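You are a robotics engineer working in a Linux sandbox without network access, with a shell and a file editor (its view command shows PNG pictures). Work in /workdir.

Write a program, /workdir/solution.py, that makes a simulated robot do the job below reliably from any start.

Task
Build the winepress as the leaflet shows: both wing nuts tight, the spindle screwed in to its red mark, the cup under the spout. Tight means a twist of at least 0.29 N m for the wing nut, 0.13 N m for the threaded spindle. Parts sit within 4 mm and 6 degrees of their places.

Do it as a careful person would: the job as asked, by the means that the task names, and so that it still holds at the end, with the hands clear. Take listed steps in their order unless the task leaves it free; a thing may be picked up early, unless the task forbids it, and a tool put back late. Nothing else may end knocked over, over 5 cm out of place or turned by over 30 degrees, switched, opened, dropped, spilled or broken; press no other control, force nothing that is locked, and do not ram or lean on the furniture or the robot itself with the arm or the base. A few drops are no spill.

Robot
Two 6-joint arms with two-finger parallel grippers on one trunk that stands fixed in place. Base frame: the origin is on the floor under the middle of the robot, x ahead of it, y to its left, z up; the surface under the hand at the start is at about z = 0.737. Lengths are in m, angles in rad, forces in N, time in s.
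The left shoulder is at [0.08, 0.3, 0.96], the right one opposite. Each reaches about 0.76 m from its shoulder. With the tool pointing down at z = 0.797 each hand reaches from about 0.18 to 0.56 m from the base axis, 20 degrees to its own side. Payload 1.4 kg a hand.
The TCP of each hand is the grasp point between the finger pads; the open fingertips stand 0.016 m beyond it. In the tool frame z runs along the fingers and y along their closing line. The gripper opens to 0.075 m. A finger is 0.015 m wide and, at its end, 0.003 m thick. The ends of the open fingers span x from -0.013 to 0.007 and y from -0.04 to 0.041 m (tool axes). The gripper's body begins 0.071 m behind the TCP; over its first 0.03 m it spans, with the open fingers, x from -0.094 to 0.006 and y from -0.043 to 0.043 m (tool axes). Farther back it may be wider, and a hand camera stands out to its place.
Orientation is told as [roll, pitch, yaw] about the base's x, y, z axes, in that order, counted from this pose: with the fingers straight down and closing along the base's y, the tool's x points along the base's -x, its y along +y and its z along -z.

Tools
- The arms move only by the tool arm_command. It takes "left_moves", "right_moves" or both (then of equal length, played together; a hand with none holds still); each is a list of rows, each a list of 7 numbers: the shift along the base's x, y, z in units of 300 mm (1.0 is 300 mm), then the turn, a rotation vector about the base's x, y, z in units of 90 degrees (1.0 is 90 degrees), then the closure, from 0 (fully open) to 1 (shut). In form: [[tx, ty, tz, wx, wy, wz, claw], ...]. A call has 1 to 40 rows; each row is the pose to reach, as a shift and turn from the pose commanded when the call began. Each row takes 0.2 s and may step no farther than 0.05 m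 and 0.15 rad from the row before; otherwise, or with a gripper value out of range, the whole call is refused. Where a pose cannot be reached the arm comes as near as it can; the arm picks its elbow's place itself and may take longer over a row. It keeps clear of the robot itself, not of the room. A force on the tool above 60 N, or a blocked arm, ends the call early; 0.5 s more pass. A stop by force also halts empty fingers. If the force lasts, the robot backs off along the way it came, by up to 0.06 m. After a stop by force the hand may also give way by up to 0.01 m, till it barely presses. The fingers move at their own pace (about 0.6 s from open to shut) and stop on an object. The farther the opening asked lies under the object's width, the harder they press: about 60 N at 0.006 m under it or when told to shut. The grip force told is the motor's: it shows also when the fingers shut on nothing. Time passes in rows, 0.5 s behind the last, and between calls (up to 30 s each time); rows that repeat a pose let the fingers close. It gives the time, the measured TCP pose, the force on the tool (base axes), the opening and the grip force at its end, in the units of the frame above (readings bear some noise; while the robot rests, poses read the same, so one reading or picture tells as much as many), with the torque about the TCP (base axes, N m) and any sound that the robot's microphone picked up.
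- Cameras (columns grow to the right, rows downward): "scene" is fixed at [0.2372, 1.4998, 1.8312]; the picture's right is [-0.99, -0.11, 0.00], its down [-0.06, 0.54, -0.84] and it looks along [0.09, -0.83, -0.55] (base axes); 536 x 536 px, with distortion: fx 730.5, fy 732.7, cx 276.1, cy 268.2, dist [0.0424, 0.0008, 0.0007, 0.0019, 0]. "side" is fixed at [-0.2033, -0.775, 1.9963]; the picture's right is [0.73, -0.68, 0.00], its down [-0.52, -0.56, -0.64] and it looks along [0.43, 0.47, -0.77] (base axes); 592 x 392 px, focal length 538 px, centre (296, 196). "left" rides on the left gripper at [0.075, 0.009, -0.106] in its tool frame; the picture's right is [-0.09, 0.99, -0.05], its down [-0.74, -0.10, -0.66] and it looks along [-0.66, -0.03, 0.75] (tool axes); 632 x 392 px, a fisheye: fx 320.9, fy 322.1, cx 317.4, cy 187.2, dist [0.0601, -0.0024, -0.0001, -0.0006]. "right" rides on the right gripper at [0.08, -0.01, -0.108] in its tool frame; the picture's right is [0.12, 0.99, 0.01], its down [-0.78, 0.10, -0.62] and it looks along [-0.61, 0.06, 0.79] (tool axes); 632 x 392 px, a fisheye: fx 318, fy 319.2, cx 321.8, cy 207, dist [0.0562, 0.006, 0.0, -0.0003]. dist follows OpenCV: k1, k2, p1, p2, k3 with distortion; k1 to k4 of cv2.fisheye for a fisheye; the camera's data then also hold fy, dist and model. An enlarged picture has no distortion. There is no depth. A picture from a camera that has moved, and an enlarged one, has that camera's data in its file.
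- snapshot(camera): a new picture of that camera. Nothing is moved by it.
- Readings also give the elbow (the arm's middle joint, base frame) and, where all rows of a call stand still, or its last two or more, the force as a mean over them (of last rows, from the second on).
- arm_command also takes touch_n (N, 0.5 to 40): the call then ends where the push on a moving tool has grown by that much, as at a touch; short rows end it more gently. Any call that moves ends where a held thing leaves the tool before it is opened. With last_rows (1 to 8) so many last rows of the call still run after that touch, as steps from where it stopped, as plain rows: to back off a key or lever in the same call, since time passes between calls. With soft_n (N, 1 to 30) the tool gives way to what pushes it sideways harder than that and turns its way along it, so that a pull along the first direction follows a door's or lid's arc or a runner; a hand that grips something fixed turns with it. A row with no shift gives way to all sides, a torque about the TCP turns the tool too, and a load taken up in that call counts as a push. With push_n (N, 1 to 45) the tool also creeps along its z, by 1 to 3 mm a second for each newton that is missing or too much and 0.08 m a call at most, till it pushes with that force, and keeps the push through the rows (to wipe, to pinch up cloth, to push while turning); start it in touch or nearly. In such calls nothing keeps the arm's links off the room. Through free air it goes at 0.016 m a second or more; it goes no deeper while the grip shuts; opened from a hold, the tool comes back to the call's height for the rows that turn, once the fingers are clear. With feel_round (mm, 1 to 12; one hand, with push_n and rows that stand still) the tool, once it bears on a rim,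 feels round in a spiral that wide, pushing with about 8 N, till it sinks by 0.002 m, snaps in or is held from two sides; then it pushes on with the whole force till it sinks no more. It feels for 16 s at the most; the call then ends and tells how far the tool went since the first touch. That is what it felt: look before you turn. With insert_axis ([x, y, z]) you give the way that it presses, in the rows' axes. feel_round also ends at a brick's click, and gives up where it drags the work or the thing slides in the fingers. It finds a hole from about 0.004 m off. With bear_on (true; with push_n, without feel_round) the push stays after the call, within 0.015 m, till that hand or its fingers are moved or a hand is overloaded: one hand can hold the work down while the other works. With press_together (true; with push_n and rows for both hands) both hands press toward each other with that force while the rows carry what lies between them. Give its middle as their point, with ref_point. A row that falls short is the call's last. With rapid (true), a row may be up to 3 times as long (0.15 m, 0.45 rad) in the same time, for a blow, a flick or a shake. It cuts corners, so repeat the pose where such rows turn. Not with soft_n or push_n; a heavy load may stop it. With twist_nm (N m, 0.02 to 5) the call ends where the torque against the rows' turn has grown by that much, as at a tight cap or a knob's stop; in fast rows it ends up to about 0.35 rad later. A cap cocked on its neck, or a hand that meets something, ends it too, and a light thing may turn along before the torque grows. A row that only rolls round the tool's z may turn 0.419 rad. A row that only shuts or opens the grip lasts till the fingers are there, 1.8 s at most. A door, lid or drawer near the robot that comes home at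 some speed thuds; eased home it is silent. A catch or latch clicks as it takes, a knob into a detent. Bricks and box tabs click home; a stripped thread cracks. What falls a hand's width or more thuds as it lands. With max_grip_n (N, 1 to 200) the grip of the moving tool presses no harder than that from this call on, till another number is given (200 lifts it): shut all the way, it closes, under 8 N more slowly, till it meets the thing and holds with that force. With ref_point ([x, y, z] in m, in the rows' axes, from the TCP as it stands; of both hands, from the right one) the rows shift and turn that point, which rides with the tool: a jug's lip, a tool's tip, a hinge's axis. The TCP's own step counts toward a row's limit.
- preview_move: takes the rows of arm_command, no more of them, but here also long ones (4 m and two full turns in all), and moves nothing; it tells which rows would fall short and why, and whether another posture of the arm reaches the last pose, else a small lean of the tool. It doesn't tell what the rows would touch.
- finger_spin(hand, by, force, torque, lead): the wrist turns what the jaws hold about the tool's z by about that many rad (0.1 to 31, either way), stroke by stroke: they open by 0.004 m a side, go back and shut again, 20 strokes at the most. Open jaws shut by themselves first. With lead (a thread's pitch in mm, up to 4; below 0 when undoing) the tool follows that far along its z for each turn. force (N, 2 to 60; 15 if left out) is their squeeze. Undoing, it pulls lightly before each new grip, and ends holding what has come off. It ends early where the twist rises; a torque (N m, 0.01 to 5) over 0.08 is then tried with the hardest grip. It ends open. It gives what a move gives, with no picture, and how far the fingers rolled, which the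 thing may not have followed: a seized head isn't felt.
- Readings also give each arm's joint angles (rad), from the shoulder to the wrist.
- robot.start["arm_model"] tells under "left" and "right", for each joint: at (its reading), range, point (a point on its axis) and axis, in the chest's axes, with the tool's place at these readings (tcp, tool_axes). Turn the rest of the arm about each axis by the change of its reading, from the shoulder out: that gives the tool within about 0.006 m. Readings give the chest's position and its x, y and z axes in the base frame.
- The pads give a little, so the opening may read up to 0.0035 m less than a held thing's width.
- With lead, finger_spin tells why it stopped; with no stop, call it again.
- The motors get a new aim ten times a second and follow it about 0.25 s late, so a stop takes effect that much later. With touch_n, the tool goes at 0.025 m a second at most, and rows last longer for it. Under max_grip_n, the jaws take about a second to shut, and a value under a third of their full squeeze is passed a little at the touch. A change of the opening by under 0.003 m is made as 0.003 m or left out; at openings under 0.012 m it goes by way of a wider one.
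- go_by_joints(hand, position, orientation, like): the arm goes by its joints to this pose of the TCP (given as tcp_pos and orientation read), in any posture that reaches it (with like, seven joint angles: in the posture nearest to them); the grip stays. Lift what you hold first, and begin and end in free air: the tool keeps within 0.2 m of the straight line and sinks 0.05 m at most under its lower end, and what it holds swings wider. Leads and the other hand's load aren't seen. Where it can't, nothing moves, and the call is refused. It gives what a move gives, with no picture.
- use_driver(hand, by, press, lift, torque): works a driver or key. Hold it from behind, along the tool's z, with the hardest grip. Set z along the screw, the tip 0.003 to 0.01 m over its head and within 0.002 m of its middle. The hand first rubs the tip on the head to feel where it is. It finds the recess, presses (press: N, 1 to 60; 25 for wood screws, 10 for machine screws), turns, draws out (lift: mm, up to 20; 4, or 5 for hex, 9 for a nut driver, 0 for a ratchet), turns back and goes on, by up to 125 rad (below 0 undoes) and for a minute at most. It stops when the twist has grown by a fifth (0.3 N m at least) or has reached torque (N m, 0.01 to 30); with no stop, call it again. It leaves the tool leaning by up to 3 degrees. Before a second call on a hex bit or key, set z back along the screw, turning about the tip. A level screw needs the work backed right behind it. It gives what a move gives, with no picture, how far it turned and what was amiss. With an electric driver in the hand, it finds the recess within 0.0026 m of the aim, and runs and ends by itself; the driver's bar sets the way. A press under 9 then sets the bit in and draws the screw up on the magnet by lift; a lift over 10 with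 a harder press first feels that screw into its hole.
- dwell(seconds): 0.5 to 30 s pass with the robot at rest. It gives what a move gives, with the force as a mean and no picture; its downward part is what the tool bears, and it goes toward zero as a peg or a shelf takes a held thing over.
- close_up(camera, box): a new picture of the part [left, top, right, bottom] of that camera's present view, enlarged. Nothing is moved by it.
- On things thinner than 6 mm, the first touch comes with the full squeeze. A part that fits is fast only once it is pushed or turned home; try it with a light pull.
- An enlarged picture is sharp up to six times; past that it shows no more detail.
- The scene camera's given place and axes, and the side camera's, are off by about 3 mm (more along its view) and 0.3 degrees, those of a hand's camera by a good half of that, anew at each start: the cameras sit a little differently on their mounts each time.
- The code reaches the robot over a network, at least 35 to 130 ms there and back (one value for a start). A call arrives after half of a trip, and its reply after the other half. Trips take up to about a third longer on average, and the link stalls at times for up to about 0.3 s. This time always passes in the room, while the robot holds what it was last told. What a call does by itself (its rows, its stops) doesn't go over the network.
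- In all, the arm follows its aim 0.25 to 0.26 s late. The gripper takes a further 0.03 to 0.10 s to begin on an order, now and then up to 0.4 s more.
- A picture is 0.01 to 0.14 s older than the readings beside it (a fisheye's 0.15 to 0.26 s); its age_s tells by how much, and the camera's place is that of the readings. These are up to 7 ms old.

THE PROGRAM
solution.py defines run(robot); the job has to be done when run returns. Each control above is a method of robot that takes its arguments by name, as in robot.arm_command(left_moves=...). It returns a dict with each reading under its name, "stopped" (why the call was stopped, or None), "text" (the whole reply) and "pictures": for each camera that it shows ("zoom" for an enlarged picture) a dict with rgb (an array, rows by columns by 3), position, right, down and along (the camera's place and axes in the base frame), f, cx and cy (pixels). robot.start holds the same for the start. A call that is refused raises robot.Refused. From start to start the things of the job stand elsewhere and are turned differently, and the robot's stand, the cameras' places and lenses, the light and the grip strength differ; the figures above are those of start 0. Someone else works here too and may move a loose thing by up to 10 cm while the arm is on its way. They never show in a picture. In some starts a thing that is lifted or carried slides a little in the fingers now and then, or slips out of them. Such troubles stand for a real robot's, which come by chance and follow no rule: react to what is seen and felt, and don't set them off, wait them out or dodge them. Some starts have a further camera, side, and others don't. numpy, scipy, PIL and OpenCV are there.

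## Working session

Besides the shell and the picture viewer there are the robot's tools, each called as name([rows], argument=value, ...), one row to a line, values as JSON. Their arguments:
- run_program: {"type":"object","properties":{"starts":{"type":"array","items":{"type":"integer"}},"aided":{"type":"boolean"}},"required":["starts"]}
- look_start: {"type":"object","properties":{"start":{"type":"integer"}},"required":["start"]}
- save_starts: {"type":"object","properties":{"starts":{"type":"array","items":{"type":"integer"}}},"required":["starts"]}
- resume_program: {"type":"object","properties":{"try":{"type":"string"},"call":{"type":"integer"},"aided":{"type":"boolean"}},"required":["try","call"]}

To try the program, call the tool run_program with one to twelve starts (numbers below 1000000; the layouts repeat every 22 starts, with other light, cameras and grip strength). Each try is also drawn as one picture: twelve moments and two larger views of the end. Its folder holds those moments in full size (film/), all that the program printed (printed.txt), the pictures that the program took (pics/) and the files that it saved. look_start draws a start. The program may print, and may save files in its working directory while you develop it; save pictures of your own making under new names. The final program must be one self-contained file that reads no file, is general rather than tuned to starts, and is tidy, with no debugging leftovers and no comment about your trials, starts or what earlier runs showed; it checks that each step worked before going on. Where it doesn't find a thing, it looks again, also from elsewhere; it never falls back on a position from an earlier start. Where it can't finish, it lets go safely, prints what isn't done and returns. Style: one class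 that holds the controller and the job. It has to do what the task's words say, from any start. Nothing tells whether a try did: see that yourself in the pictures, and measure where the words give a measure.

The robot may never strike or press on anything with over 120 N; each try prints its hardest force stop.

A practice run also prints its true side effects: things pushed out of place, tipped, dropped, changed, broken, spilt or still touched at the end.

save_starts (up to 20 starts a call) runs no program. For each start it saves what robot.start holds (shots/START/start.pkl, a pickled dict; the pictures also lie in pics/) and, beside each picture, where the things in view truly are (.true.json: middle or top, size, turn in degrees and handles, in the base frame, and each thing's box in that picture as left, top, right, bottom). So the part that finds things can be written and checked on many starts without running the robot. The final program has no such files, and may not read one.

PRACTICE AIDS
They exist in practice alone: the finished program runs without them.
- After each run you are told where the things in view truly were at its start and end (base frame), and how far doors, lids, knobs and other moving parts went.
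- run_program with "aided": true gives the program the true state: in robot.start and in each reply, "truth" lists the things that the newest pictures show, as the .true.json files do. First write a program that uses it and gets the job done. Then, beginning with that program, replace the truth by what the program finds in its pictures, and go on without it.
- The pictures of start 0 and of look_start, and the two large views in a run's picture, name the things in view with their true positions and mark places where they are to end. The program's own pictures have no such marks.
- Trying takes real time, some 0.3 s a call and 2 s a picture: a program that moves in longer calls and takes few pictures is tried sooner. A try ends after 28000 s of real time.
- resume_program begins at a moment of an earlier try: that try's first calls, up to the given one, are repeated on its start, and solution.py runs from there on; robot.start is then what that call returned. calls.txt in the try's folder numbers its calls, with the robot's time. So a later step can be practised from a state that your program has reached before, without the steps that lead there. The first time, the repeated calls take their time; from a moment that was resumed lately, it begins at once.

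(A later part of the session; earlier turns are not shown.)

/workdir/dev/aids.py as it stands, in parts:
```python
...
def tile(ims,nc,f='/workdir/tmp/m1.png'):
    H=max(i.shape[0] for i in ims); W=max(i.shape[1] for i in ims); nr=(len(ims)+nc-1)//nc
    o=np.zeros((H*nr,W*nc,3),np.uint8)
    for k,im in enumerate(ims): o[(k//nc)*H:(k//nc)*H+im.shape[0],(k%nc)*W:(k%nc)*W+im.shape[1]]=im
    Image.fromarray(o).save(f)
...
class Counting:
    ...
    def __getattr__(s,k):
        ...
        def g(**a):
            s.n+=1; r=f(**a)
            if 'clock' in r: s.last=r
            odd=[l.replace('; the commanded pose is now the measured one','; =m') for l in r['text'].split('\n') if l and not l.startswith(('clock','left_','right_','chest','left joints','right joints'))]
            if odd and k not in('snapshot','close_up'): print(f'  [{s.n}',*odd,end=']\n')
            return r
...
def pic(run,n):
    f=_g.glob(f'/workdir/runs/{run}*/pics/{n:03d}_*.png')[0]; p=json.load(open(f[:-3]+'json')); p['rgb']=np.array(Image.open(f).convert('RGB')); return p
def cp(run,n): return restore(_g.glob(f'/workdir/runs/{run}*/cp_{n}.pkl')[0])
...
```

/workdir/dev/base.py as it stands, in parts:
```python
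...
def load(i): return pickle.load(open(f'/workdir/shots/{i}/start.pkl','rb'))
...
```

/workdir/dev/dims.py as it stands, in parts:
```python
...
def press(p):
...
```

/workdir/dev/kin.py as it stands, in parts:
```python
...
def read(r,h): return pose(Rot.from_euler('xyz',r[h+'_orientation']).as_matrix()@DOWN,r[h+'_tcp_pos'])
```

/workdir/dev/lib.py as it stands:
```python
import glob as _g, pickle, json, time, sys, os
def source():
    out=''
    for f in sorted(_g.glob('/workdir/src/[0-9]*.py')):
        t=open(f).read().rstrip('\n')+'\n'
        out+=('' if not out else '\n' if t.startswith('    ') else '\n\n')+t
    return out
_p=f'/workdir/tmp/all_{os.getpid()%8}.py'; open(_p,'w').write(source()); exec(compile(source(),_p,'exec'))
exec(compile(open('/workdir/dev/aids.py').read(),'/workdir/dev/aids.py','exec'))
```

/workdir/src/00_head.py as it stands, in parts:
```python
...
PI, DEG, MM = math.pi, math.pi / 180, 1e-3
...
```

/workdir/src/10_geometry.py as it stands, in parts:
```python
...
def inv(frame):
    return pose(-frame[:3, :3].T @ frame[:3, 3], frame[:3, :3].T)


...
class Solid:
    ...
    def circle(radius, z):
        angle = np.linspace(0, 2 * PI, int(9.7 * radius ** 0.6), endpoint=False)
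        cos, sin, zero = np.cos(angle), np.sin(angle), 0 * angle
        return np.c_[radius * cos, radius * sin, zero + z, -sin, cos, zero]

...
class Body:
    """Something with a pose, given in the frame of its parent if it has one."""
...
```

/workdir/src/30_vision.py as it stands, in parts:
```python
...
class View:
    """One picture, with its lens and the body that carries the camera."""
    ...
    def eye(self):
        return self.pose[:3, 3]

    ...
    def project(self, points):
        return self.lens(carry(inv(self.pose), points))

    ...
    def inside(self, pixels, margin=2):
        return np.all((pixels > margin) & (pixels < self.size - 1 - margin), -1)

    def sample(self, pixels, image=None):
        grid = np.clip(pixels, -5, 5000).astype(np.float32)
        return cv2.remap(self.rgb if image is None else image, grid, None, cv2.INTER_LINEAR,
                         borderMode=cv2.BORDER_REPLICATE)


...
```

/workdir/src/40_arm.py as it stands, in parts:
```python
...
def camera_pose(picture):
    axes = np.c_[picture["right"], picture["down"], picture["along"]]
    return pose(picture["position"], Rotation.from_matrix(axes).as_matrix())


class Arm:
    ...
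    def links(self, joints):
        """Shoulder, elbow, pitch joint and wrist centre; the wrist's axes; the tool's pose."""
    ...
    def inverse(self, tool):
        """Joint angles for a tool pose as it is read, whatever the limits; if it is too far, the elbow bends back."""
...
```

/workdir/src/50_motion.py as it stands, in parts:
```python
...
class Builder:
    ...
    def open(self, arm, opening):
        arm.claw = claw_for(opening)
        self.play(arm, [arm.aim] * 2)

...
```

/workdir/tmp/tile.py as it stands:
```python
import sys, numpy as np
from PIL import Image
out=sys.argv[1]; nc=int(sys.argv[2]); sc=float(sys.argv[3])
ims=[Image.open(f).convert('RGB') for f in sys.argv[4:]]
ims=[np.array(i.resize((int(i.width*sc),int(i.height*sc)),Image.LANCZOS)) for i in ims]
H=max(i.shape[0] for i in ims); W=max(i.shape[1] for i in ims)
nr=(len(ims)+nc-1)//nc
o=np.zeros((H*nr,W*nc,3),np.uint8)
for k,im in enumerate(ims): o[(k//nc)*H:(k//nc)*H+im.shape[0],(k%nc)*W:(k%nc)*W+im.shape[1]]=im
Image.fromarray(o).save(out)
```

```bash
cd /workdir && f(){ grep -v '   leg\|  look' $1 | sed 's/  */ /g' | cut -c1-170; }; f runs/033_start13/log.txt | tail -n +3 | head -70; echo; grep -v '   leg' runs/033_start11/log.txt | sed -n '/## 1 /,$p' | grep -v '^  File\|^    ' | cut -c1-200
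```

```text
plan foot ring (np.float64(1.1), 'right', -18, 43, 0)
closed 23.0 21.8 [0.3 -0.9 -0.2|-0.1 -0.2 -0.3]
in hand [0.8 0.2 -0.7|-1.8 -0.1 -2.2]
line up [3.3 -6.8 -2.6|-1.6 -0.7 -0.1]
line up [0.7 0.4 -0.1|-0.1 0.0 0.1]
seek [-0.5 -0.1 -4.9|0.2 0.1 0.0] [-0.1 0.2 -2.9]
line up [0.3 1.6 -4.4|-0.2 -0.1 0.1]
line up [0.3 1.1 0.3|-0.1 -0.1 0.1]
seek [1.0 -0.3 -4.4|-0.0 0.0 0.0] [ 0.5 0.7 -2.3]
seat [1.1 -0.6 -0.5|-0.1 0.3 0.0]
seat [0.4 -0.9 -0.5|0.1 0.2 0.0]
## 1 set the foot ring real 122: call 64 t=107.7
plan stave (np.float64(1.2), 'right', 90, 48, 0)
closed 24.1 25.4 [-0.1 0.1 -1.0|-0.0 0.3 0.1]
in hand [-2.2 0.0 -3.1|0.7 0.3 0.2]
line up [2.6 -2.9 -9.0|0.2 -0.8 -0.7]
line up [-0.2 0.1 0.0|0.1 0.0 0.1]
seek [-0.5 -0.8 -4.5|-0.2 0.0 -0.2] [-1. -0.4 1.8]
seat [-0.2 0.2 0.3|-0.2 -0.1 -0.3]
seat [-0.1 0.2 1.5|-0.8 -0.3 0.5]
## 2 set stave 1 real 172: call 96 t=154.1
plan stave (np.float64(1.6), 'left', 0, 32, 0)
closed 8.7 9.8 [0.0 -0.5 -0.9|0.2 0.2 0.2]
in hand [-0.2 0.1 -1.2|0.4 -0.4 -0.1]
line up [9.0 4.0 -4.4|-0.0 -2.7 1.7]
line up [0.4 2.9 0.5|1.0 -0.2 -0.2]
line up [-2.0 -0.9 -3.7|-0.1 0.6 -0.1]
line up [-0.4 -1.5 -1.6|-0.1 0.1 -0.0]
line up [0.5 -1.0 0.5|-0.1 -0.1 -0.1]
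seek [0.1 0.7 -2.3|-0.3 -0.1 0.1] [ 2.5 -0.8 3. ]
seek [0.2 -0.4 -2.1|-0.3 -0.3 -0.1] [ 2.4 -1. 2.1]
seek [3.6 1.7 0.6|0.4 -0.9 -0.2] [ 1.2 0. -0.5]
seek [3.4 1.2 0.1|0.7 -1.3 -0.1] [-0.2 -0.2 2.2]
seek [3.2 0.1 0.3|0.7 -1.6 -0.3] [ 1.5 -0.2 4.6]
seek [-1.0 -0.6 -5.3|0.3 -0.7 -0.1] [ 3.5 -1.5 -0.1]
seat [0.1 -0.3 0.1|-0.0 -0.0 -0.1]
seat [0.2 -0.1 -0.5|-0.3 0.2 0.5]
## 3 set stave 2 real 261: call 152 t=223.3
plan stave (np.float64(1.8), 'right', 0, 32, 0)
closed 8.7 9.8 [-0.8 0.5 0.3|-0.1 -0.1 0.3]
in hand [-2.0 -0.0 0.4|-0.2 -1.0 0.1]
line up [2.4 3.6 -9.2|0.7 -2.4 0.2]
line up [-0.5 -0.1 -0.6|-0.0 -0.4 -0.3]
seek [0.3 -0.5 -3.3|-0.1 -0.2 -0.0] [ 1.6 0.9 -0.6]
seat [0.1 0.0 0.4|-0.1 0.3 0.7]
seat [0.7 0.2 -0.0|0.1 -0.6 0.8]
## 4 set stave 3 real 308: call 182 t=263.4
plan stave (np.float64(3.4), 'right', 0, 76, 0)
 [185 right hand out of reach, approached as far as the arm can: row 3 (row 3: the arm would meet the robot's body; short by 0.011 m and 0.0 rad)]
closed 8.7 9.8 [-0.9 -0.2 -0.3|0.0 -0.3 0.2]
in hand [-4.3 -0.5 -0.7|-0.8 3.1 -0.3]
line up [-3.6 -0.7 -8.0|0.4 2.6 0.6]
line up [-0.3 0.3 1.2|-0.2 -0.2 0.4]
seek [1.3 0.5 -2.8|0.2 -0.1 -0.2] [-1.3 1.1 1.8]
seek [0.3 0.3 -2.8|0.3 -0.3 -0.2] [1. 1.8 1.2]
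seek [0.6 -1.0 -4.5|0.3 0.3 -0.1] [ 0.2 0.5 -1. ]
seat [0.7 -0.9 -0.0|0.2 -0.1 -0.3]
seat [0.7 -1.2 -0.2|-0.4 0.2 -0.5]
## 5 set stave 4 real 368: call 218 t=309.0
plan stave (np.float64(3.0), 'right', 0, 76, 0)
 [221 right hand out of reach, approached as far as the arm can: row 4 (row 4: the arm would meet the other arm; short by 0.003 m and 0.0 rad) the right forearm leant on 
 [223 right hand out of reach, approached as far as the arm can: row 1 (row 1: the arm would meet the other arm; short by 0.006 m and 0.052 rad) the right forearm leant o
 [225 right hand out of reach, approached as far as the arm can: row 4 (row 4: the arm would meet the other arm; short by 0.004 m and 0.017 rad) the right forearm leant o
 [227 right hand out of reach, approached as far as the arm can: row 2 (row 2: the arm would meet the other arm; short by 0.003 m and 0.0 rad)]
closed 0.0 9.8 [55.8 10.5 4.2|21.7 6.9 6.6]
Traceback (most recent call last):
 File "solution.py", line 1861, in run
 step(); mark(b,f'{k} {what} real {time.time()-t0:.0f}')
 ~~~~^^
 File "solution.py", line 1712, in set_stave

## 1 set the foot ring real 154: call 86 t=129.6
plan stave (np.float64(1.2), 'right', 90, 48, 0)
  look91 r[2.0 0.6 1.0|-0.0 0.3 0.1] stav 0.65[-0.1 -8.2 0.1|0.1 -0.0 -1.1] pres 0.00
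  look93 r[2.5 0.3 0.7|-0.1 0.3 0.1] stav 0.66[-0.1 1.0 0.1|-0.0 -0.0 -1.7] pres 0.00
closed 24.7 25.7 [0.9 0.0 -0.6|-0.1 0.1 0.1]
  look99 r[0.0 0.0 0.0|0.0 0.0 0.0] stav 0.65[-0.9 -5.1 1.3|-2.4 0.6 0.1]
in hand [1.4 -0.2 -3.3|-0.5 2.5 0.6]
  [103 heard: thud stopped in row 14 (right hand): the held thing left the tool; =m]
Traceback (most recent call last):
<run_path>.Failed: the stave slipped out of the fingers
## FAIL: call 103 t=165.6
```

```bash
cd /workdir && grep '\[221' runs/033_start13/log.txt; f(){ grep -v '   leg\|  look\|^  File\|^    ' $1 | sed 's/  */ /g' | cut -c1-230; }; f runs/033_start12/log.txt | grep -v '^line up\|^seek\|^seat\|^closed\|^in hand' | tail -n +3; f runs/033_start12/log.txt | sed -n '/## 6 /,$p' | head -24; tail -3 runs/033_start11/calls.txt | cut -c1-300; ls runs/033_start12/look* | tail -45 | head -8
```

```text
  [221 right hand out of reach, approached as far as the arm can: row 4 (row 4: the arm would meet the other arm; short by 0.003 m and 0.0 rad) the right forearm leant on something, up to 16 N]
plan foot ring (np.float64(1.0), 'left', 198, 38, 0)
## 1 set the foot ring real 129: call 69 t=104.8
plan stave (np.float64(1.2), 'right', 90, 38, 0)
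## 2 set stave 1 real 185: call 102 t=157.9
plan stave (np.float64(2.2), 'left', 90, 32, 8)
## 3 set stave 2 real 233: call 133 t=198.8
plan stave (np.float64(1.3), 'left', 0, 25, 0)
## 4 set stave 3 real 277: call 161 t=231.9
plan stave (np.float64(2.8), 'left', 90, 43, 8)
## 5 set stave 4 real 327: call 191 t=269.9
plan stave (np.float64(2.6), 'right', 90, 53, 8)
## 6 set stave 5 real 392: call 225 t=318.3
plan stave (np.float64(1.6), 'left', 0, 48, 0)
 [232 stops so far: 1, the hardest at 78 N stopped in row 3 (left hand): the force on the tool passed its limit at 78 N (the readings are from after the stop) (hand on the robot's body); =m]
 [233 stops so far: 1, the hardest at 78 N]
 [234 left hand out of reach, approached as far as the arm can: row 2 (row 2: the arm would meet the robot's body; short by 0.003 m and 0.035 rad) stops so far: 1, the hardest at 78 N]
 [235 stops so far: 1, the hardest at 78 N]
 [236 left hand out of reach, approached as far as the arm can: row 1 (row 1: the arm would meet the robot's body; short by 0.008 m and 0.035 rad) stops so far: 1, the hardest at 78 N]
 [238 stops so far: 1, the hardest at 78 N]
 [240 left hand out of reach, approached as far as the arm can: row 3 (row 3: the arm would meet the robot's body; short by 0.011 m and 0.017 rad) stops so far: 1, the hardest at 78 N]
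 [241 left hand out of reach, approached as far as the arm can: row 1 (row 1: the arm would meet the robot's body; short by 0.043 m and 0.052 rad) stops so far: 1, the hardest at 78 N]
 [244 left hand out of reach, approached as far as the arm can: row 13 (row 13: the arm would meet the robot's body; short by 0.01 m and 0.017 rad) stops so far: 1, the hardest at 78 N]
 [245 left hand out of reach, approached as far as the arm can: row 2 (row 2: the arm would meet the robot's body; short by 0.013 m and 0.035 rad) stops so far: 1, the hardest at 78 N]
 [246 left hand out of reach, approached as far as the arm can: row 1 (row 1: the arm would meet the robot's body; short by 0.04 m and 0.122 rad) stops so far: 1, the hardest at 78 N]
 [247 left hand out of reach, approached as far as the arm can: row 1 (row 1: the arm would meet the robot's body; short by 0.027 m and 0.14 rad) stops so far: 1, the hardest at 78 N]
 [250 left hand out of reach, approached as far as the arm can: row 3 (row 3: the arm would meet the robot's body; short by 0.046 m and 0.087 rad) stops so far: 1, the hardest at 78 N]
 [251 stops so far: 1, the hardest at 78 N]
 [252 stops so far: 1, the hardest at 78 N]
 [253 stops so far: 1, the hardest at 78 N]
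 [256 stops so far: 1, the hardest at 78 N]
 [257 stops so far: 1, the hardest at 78 N]
 [258 stops so far: 1, the hardest at 78 N]
 [259 stops so far: 1, the hardest at 78 N]
 [262 stops so far: 1, the hardest at 78 N]
 [263 stops so far: 1, the hardest at 78 N]
 [264 stops so far: 1, the hardest at 78 N]
 [265 stops so far: 1, the hardest at 78 N]
 [268 stops so far: 1, the hardest at 78 N]
 [269 stops so far: 1, the hardest at 78 N]
 [270 stops so far: 1, the hardest at 78 N]
 [271 stops so far: 1, the hardest at 78 N]
 [274 stops so far: 1, the hardest at 78 N]
 [275 stops so far: 1, the hardest at 78 N]
 [276 stops so far: 1, the hardest at 78 N]
 [277 stops so far: 1, the hardest at 78 N]
 [278 stops so far: 1, the hardest at 78 N]
 [279 stops so far: 1, the hardest at 78 N]
 [280 stops so far: 1, the hardest at 78 N]
 [283 stops so far: 1, the hardest at 78 N]
 [284 stops so far: 1, the hardest at 78 N]
 [285 stops so far: 1, the hardest at 78 N]
 [288 left hand out of reach, approached as far as the arm can: row 9 (row 9: the arm would meet the robot's body; short by 0.014 m and 0.175 rad) stops so far: 1, the hardest at 78 N]
 [289 left hand out of reach, approached as far as the arm can: row 1 (row 1: the arm would meet the robot's body; short by 0.011 m and 0.14 rad) stops so far: 1, the hardest at 78 N]
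 [290 stops so far: 1, the hardest at 78 N]
 [291 left hand out of reach, approached as far as the arm can: row 9 (row 9: the arm would meet the robot's body; short by 0.013 m and 0.157 rad) stops so far: 1, the hardest at 78 N]
 [292 left hand out of reach, approached as far as the arm can: row 1 (row 1: the arm would meet the robot's body; short by 0.011 m and 0.14 rad) stops so far: 1, the hardest at 78 N]
 [293 stops so far: 1, the hardest at 78 N]
 [296 stops so far: 1, the hardest at 78 N]
 [297 stops so far: 1, the hardest at 78 N]
 [298 stops so far: 1, the hardest at 78 N]
 [299 stops so far: 1, the hardest at 78 N]
 [302 stops so far: 1, the hardest at 78 N]
 [303 stops so far: 1, the hardest at 78 N]
 [304 stops so far: 1, the hardest at 78 N]
 [305 stops so far: 1, the hardest at 78 N]
 [308 stops so far: 1, the hardest at 78 N]
 [309 stops so far: 1, the hardest at 78 N]
 [310 stops so far: 1, the hardest at 78 N]
 [311 stops so far: 1, the hardest at 78 N]
 [314 stops so far: 1, the hardest at 78 N]
 [315 stops so far: 1, the hardest at 78 N]
 [316 stops so far: 1, the hardest at 78 N]
 [317 stops so far: 1, the hardest at 78 N]
 [320 stops so far: 1, the hardest at 78 N]
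 [321 stops so far: 1, the hardest at 78 N]
 [322 stops so far: 1, the hardest at 78 N]
 [323 stops so far: 1, the hardest at 78 N]
 [326 stops so far: 1, the hardest at 78 N]
 [327 stops so far: 1, the hardest at 78 N]
 [328 stops so far: 1, the hardest at 78 N]
 [329 stops so far: 1, the hardest at 78 N]
 [330 stops so far: 1, the hardest at 78 N]
 [331 stops so far: 1, the hardest at 78 N]
 [332 stops so far: 1, the hardest at 78 N]
 [335 stops so far: 1, the hardest at 78 N]
 [336 stops so far: 1, the hardest at 78 N]
 [337 stops so far: 1, the hardest at 78 N]
 [340 stops so far: 1, the hardest at 78 N]
 [341 stops so far: 1, the hardest at 78 N]
 [342 stops so far: 1, the hardest at 78 N]
 [343 stops so far: 1, the hardest at 78 N]
 [344 stops so far: 1, the hardest at 78 N]
 [347 stops so far: 1, the hardest at 78 N]
 [348 stops so far: 1, the hardest at 78 N]
 [349 stops so far: 1, the hardest at 78 N]
 [350 stops so far: 1, the hardest at 78 N]
 [353 stops so far: 1, the hardest at 78 N]
 [354 stops so far: 1, the hardest at 78 N]
 [355 stops so far: 1, the hardest at 78 N]
 [356 stops so far: 1, the hardest at 78 N]
 [359 stops so far: 1, the hardest at 78 N]
 [360 stops so far: 1, the hardest at 78 N]
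 [361 stops so far: 1, the hardest at 78 N]
 [362 stops so far: 1, the hardest at 78 N]
 [365 stops so far: 1, the hardest at 78 N]
 [366 stops so far: 1, the hardest at 78 N]
 [367 stops so far: 1, the hardest at 78 N]
 [368 stops so far: 1, the hardest at 78 N]
 [371 stops so far: 1, the hardest at 78 N]
 [372 stops so far: 1, the hardest at 78 N]
 [373 stops so far: 1, the hardest at 78 N]
 [374 stops so far: 1, the hardest at 78 N]
 [377 stops so far: 1, the hardest at 78 N]
 [378 stops so far: 1, the hardest at 78 N]
 [379 stops so far: 1, the hardest at 78 N]
 [380 stops so far: 1, the hardest at 78 N]
 [381 stops so far: 1, the hardest at 78 N]
 [382 stops so far: 1, the hardest at 78 N]
 [383 stops so far: 1, the hardest at 78 N]
 [386 stops so far: 1, the hardest at 78 N]
 [387 stops so far: 1, the hardest at 78 N]
 [388 stops so far: 1, the hardest at 78 N]
 [391 stops so far: 1, the hardest at 78 N]
 [392 stops so far: 1, the hardest at 78 N]
 [393 stops so far: 1, the hardest at 78 N]
 [394 stops so far: 1, the hardest at 78 N]
 [395 stops so far: 1, the hardest at 78 N]
 [398 stops so far: 1, the hardest at 78 N]
 [399 stops so far: 1, the hardest at 78 N]
 [400 stops so far: 1, the hardest at 78 N]
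 [401 stops so far: 1, the hardest at 78 N]
 [404 stops so far: 1, the hardest at 78 N]
 [405 stops so far: 1, the hardest at 78 N]
 [406 stops so far: 1, the hardest at 78 N]
 [407 stops so far: 1, the hardest at 78 N]
 [410 stops so far: 1, the hardest at 78 N]
 [411 stops so far: 1, the hardest at 78 N]
 [412 stops so far: 1, the hardest at 78 N]
 [413 stops so far: 1, the hardest at 78 N]
 [416 stops so far: 1, the hardest at 78 N]
 [417 stops so far: 1, the hardest at 78 N]
 [418 stops so far: 1, the hardest at 78 N]
 [419 stops so far: 1, the hardest at 78 N]
 [422 stops so far: 1, the hardest at 78 N]
 [423 stops so far: 1, the hardest at 78 N]
 [424 stops so far: 1, the hardest at 78 N]
 [425 stops so far: 1, the hardest at 78 N]
 [428 stops so far: 1, the hardest at 78 N]
 [429 stops so far: 1, the hardest at 78 N]
 [430 stops so far: 1, the hardest at 78 N]
 [431 stops so far: 1, the hardest at 78 N]
 [432 stops so far: 1, the hardest at 78 N]
 [433 stops so far: 1, the hardest at 78 N]
 [434 stops so far: 1, the hardest at 78 N]
 [437 stops so far: 1, the hardest at 78 N]
 [438 stops so far: 1, the hardest at 78 N]
 [439 stops so far: 1, the hardest at 78 N]
 [442 stops so far: 1, the hardest at 78 N]
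 [443 stops so far: 1, the hardest at 78 N]
 [444 stops so far: 1, the hardest at 78 N]
 [445 stops so far: 1, the hardest at 78 N]
 [446 stops so far: 1, the hardest at 78 N]
Traceback (most recent call last):
<run_path>.Failed: the stave does not go into its place
## FAIL: call 446 t=730.4
## 6 set stave 5 real 392: call 225 t=318.3
plan stave (np.float64(1.6), 'left', 0, 48, 0)
 [232 stops so far: 1, the hardest at 78 N stopped in row 3 (left hand): the force on the tool passed its limit at 78 N (the readings are from after the stop) (hand on the robot's body); =m]
 [233 stops so far: 1, the hardest at 78 N]
 [234 left hand out of reach, approached as far as the arm can: row 2 (row 2: the arm would meet the robot's body; short by 0.003 m and 0.035 rad) stops so far: 1, the hardest at 78 N]
 [235 stops so far: 1, the hardest at 78 N]
closed 8.8 9.8 [5.3 2.2 -1.7|-1.2 1.6 -2.8]
 [236 left hand out of reach, approached as far as the arm can: row 1 (row 1: the arm would meet the robot's body; short by 0.008 m and 0.035 rad) stops so far: 1, the hardest at 78 N]
in hand [2.4 0.3 -2.0|-0.4 2.2 -1.5]
 [238 stops so far: 1, the hardest at 78 N]
 [240 left hand out of reach, approached as far as the arm can: row 3 (row 3: the arm would meet the robot's body; short by 0.011 m and 0.017 rad) stops so far: 1, the hardest at 78 N]
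 [241 left hand out of reach, approached as far as the arm can: row 1 (row 1: the arm would meet the robot's body; short by 0.043 m and 0.052 rad) stops so far: 1, the hardest at 78 N]
line up [303.8 -389.4 65.2|-0.9 2.3 4.2]
 [244 left hand out of reach, approached as far as the arm can: row 13 (row 13: the arm would meet the robot's body; short by 0.01 m and 0.017 rad) stops so far: 1, the hardest at 78 N]
 [245 left hand out of reach, approached as far as the arm can: row 2 (row 2: the arm would meet the robot's body; short by 0.013 m and 0.035 rad) stops so far: 1, the hardest at 78 N]
 [246 left hand out of reach, approached as far as the arm can: row 1 (row 1: the arm would meet the robot's body; short by 0.04 m and 0.122 rad) stops so far: 1, the hardest at 78 N]
 [247 left hand out of reach, approached as far as the arm can: row 1 (row 1: the arm would meet the robot's body; short by 0.027 m and 0.14 rad) stops so far: 1, the hardest at 78 N]
line up [228.5 -39.7 -386.6|75.4 0.0 -21.1]
 [250 left hand out of reach, approached as far as the arm can: row 3 (row 3: the arm would meet the robot's body; short by 0.046 m and 0.087 rad) stops so far: 1, the hardest at 78 N]
 [251 stops so far: 1, the hardest at 78 N]
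 [252 stops so far: 1, the hardest at 78 N]
 [253 stops so far: 1, the hardest at 78 N]
line up [229.4 -40.2 -385.8|75.4 -0.1 -20.9]
 [256 stops so far: 1, the hardest at 78 N]
101 161.8 s arm_command
102 161.8 s snapshot
103 165.6 s arm_command
runs/033_start12/look261.jpg
runs/033_start12/look267.jpg
runs/033_start12/look273.jpg
runs/033_start12/look282.jpg
runs/033_start12/look287.jpg
runs/033_start12/look295.jpg
runs/033_start12/look30.jpg
runs/033_start12/look301.jpg
```

View /workdir/runs/033_start13/film.png

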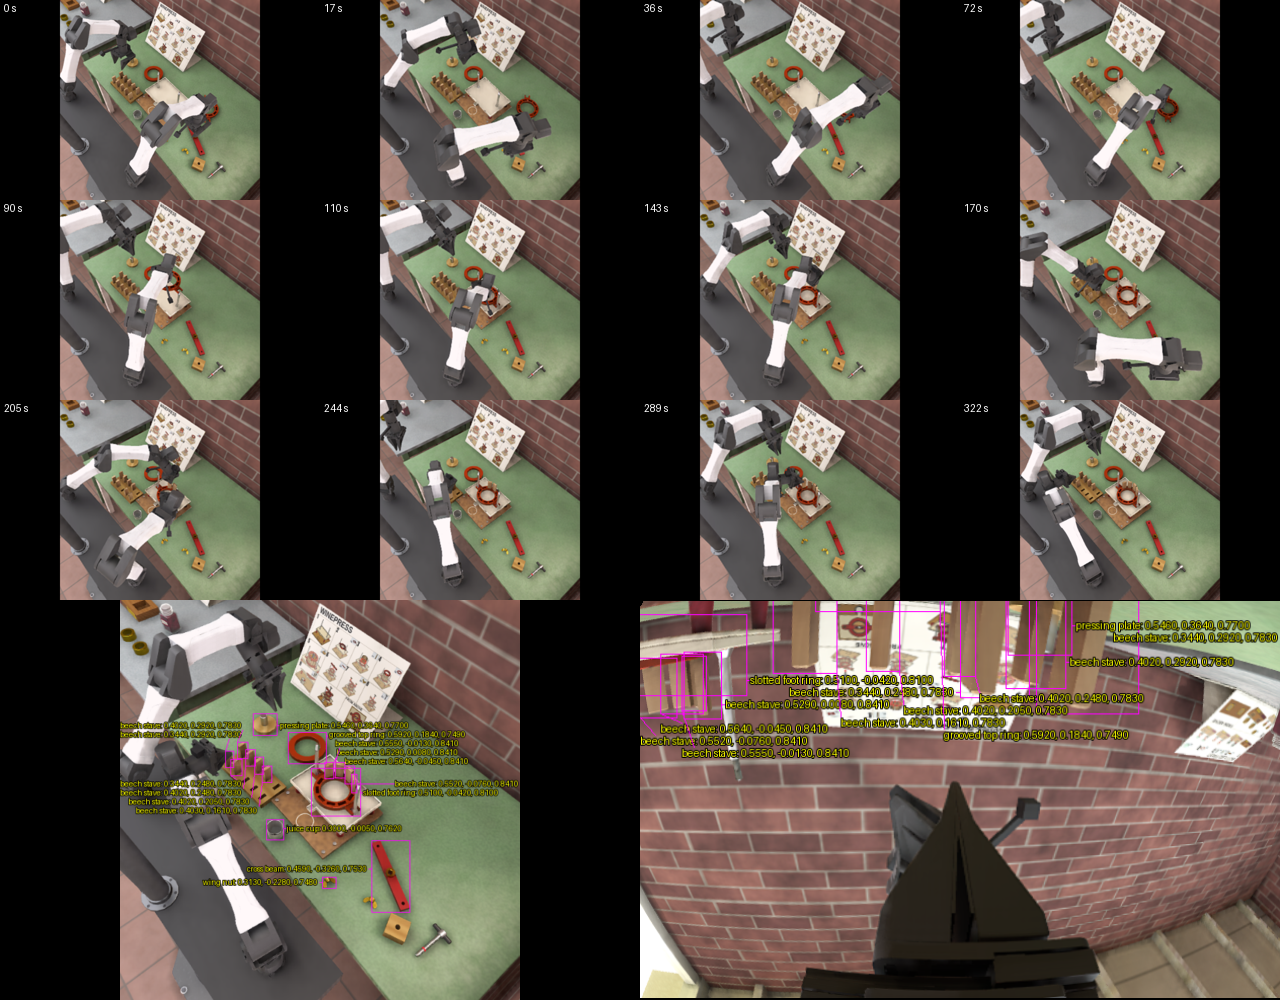

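```bash
cd /workdir && sed -i "s/not l.startswith(('clock',/not l.startswith(('stops so far','clock',/" dev/aids.py && cat > tmp/a.py <<'EOF'
exec(open('/workdir/dev/lib.py').read())
out=[]
for i in list(range(20))+list(range(22,42)):
    st=pickle.load(open(f'shots/{i}/start.pkl','rb'))
    for c in ('scene','side'):
        if c not in st['pictures']: continue
        p=st['pictures'][c]; v=View(p,Body('c',None,camera_pose(p)),np.eye(4))
        pts=np.array([[0,.4,.75],[0,-.4,.75],[0,0,1.1],[0,.4,1.1],[0,-.4,1.1]])
        if v.inside(v.project(pts)).all(): out.append((i,c,v.eye.round(1).tolist(),round(v.focal[0]/norm(v.eye-[0,0,.9]))))
print(out)
EOF
python3 tmp/a.py
```

```text
[(0, 'scene', [0.2, 1.5, 1.8], 410), (6, 'side', [0.8, 0.8, 1.5], 275), (9, 'side', [-0.3, 1.2, 2.0], 324), (10, 'side', [0.1, 1.3, 2.0], 314), (12, 'side', [-0.6, 1.1, 1.8], 340), (14, 'side', [1.0, 1.0, 1.6], 332), (15, 'side', [0.1, -0.7, 1.7], 352), (17, 'side', [-0.5, 1.1, 1.9], 342), (19, 'side', [0.3, 1.1, 1.8], 374), (28, 'scene', [-0.5, -1.1, 2.1], 422), (29, 'side', [0.7, 1.6, 2.0], 259), (33, 'scene', [-0.0, 1.2, 2.2], 425), (38, 'scene', [-0.7, 1.6, 2.1], 354), (39, 'scene', [-0.8, 1.5, 2.1], 345), (41, 'side', [0.3, 0.7, 1.6], 360)]
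```

```bash
cd /workdir && cat > tmp/a.py <<'EOF'
exec(open('/workdir/dev/lib.py').read())
ims=[]
for i,c,y in ((0,'scene',.3),(14,'side',.3),(28,'scene',-.3),(38,'scene',.3)):
    st=pickle.load(open(f'shots/{i}/start.pkl','rb'))
    p=st['pictures'][c]; v=View(p,Body('c',None,camera_pose(p)),np.eye(4)); sc=4
    im=cv2.resize(((p['rgb']/255.)**.7*255).astype(np.uint8),None,fx=sc,fy=sc,interpolation=cv2.INTER_CUBIC)
    P=lambda x:tuple(((v.project(np.array(x,float))+.5)*sc).astype(int))
    for z in (.96,.9,.85,.8):
        cv2.circle(im,P((.06,y,z)),2,(255,0,0),-1)
    for a in np.linspace(0,2*PI,24): cv2.circle(im,P((.06+.08*math.cos(a),y+.08*math.sin(a),.9)),1,(0,255,0),-1)
    u=P((.06,y*.8,.93)); im=np.pad(im,((400,400),(400,400),(0,0))); ims.append(im[u[1]+200:u[1]+600,u[0]+150:u[0]+650])
tile(ims,2)
b=cp('033_start12',225); print(st['arm_model']['left']['point'][:3])
EOF
python3 tmp/a.py
```

```text
[[0.06, 0.3, -0.0409], [0.08, 0.2999, 0.0], [0.08, 0.2999, 0.0]]
```

View /workdir/tmp/m1.png

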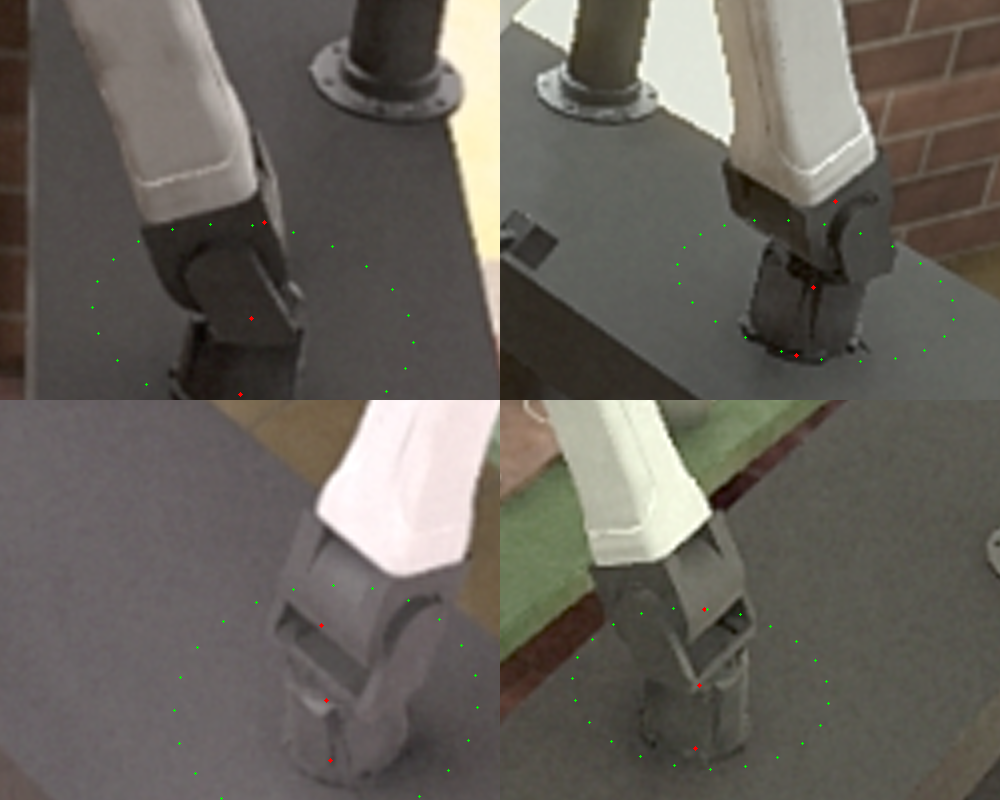

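```bash
cd /workdir && cat > tmp/a.py <<'EOF'
exec(open('/workdir/dev/lib.py').read())
ims=[]
for i,c,y in ((0,'scene',.3),(14,'side',.3),(28,'scene',-.3),(6,'side',.3)):
    st=pickle.load(open(f'shots/{i}/start.pkl','rb'))
    p=st['pictures'][c]; v=View(p,Body('c',None,camera_pose(p)),np.eye(4))
    X,Y=np.meshgrid(np.arange(-.2,.35,.002),np.arange(-.55,.55,.002)); im=(255*(v.sample(v.project(np.dstack([X,Y,0*X+.892])))/255)**.6).astype(np.uint8).copy()
    for x in (-.1,0,.1,.15,.2): im[::4,round((x+.2)/.002)]=(255,0,0)
    for y in (-.5,-.4,0,.4,.5): im[round((y+.55)/.002),::4]=(255,0,0)
    ims.append(im)
tile(ims,4)
for r,n in (('033_start12',225),('033_start13',218)):
    b=cp(r,n); print(b.bounds, b.press.at)
import re
for r,n,k in (('033_start12',230,0),('033_start12',237,0),('033_start13',224,1)):
    b=cp(r,225 if '12' in r else 218); a=b.arms[k]
    L=open(f'runs/{r}/calls.txt').read().split('\n'); idx=sum(('snapshot' in l or 'close_up' in l) for l in L if l and l.split()[0].isdigit() and int(l.split()[0])<=n)
    T=camera_pose(pic(r,idx))@inv(a.mount); q=a.inverse(T); print(n,q,T[:3,3],np.array(a.links(q)[0]).round(3).tolist(),(T@a.mount)[:3,3].round(3).tolist())
EOF
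python3 tmp/a.py
```

```text
[[-0.26 -0.64]
 [ 0.45  0.64]] [ 0.45 -0.04  0.74]
[[-0.26 -0.64]
 [ 0.45  0.64]] [ 0.51 -0.04  0.74]Traceback (most recent call last):
  File "/workdir/tmp/a.py", line 17, in <module>
    T=camera_pose(pic(r,idx))@inv(a.mount); q=a.inverse(T); print(n,q,T[:3,3],np.array(a.links(q)[0]).round(3).tolist(),(T@a.mount)[:3,3].round(3).tolist())
                  ~~~^^^^^^^
  File "/workdir/dev/aids.py", line 94, in pic
    f=_g.glob(f'/workdir/runs/{run}*/pics/{n:03d}_*.png')[0]; p=json.load(open(f[:-3]+'json')); p['rgb']=np.array(Image.open(f).convert('RGB')); return p
      ~~~~~~~~~~~~~~~~~~~~~~~~~~~~~~~~~~~~~~~~~~~~~~~~~~~^^^
IndexError: list index out of range
```

View /workdir/tmp/m1.png

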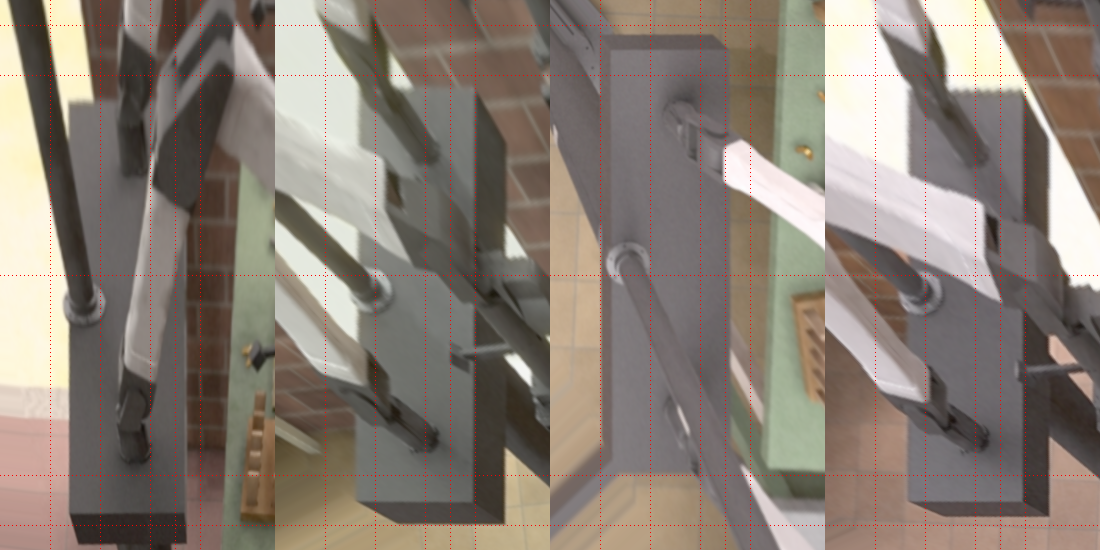

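```bash
cd /workdir && cat runs/*/printed.txt | grep -h "out of reach" | sed 's/^ *\[[0-9]* //' | cut -c1-260 | awk '!s[substr($0,55,40)]++' | head -8; cat > tmp/a.py <<'EOF'
exec(open('/workdir/dev/lib.py').read())
import re
for f in sorted(_g.glob('runs/033_start11/pics/*.json'))[-3:]:
    p=json.load(open(f)); print(f,np.round(p['position'],3))
EOF
python3 tmp/a.py; python3 tmp/tile.py tmp/m1.png 3 0.8 $(ls runs/033_start11/film/* | tail -4 | head -3); ls runs/033_start11/film/
```

```text
right hand out of reach, approached as far as the arm can: row 5 (row 5: the arm would meet the other arm; short by 0.006 m and 0.0 rad)]
right hand out of reach, approached as far as the arm can: row 1 (row 1: the arm would meet the other arm; short by 0.01 m and 0.017 rad)]
runs/033_start11/pics/112_right.json [0.36 0.07 0.86]
runs/033_start11/pics/119_right.json [0.36 0.08 0.86]
runs/033_start11/pics/123_left.json [0.51 0.22 0.96]
00_0s.png
01_11s.png
02_22s.png
03_34s.png
04_66s.png
05_77s.png
06_94s.png
07_106s.png
08_120s.png
09_136s.png
10_157s.png
11_166s.png
```

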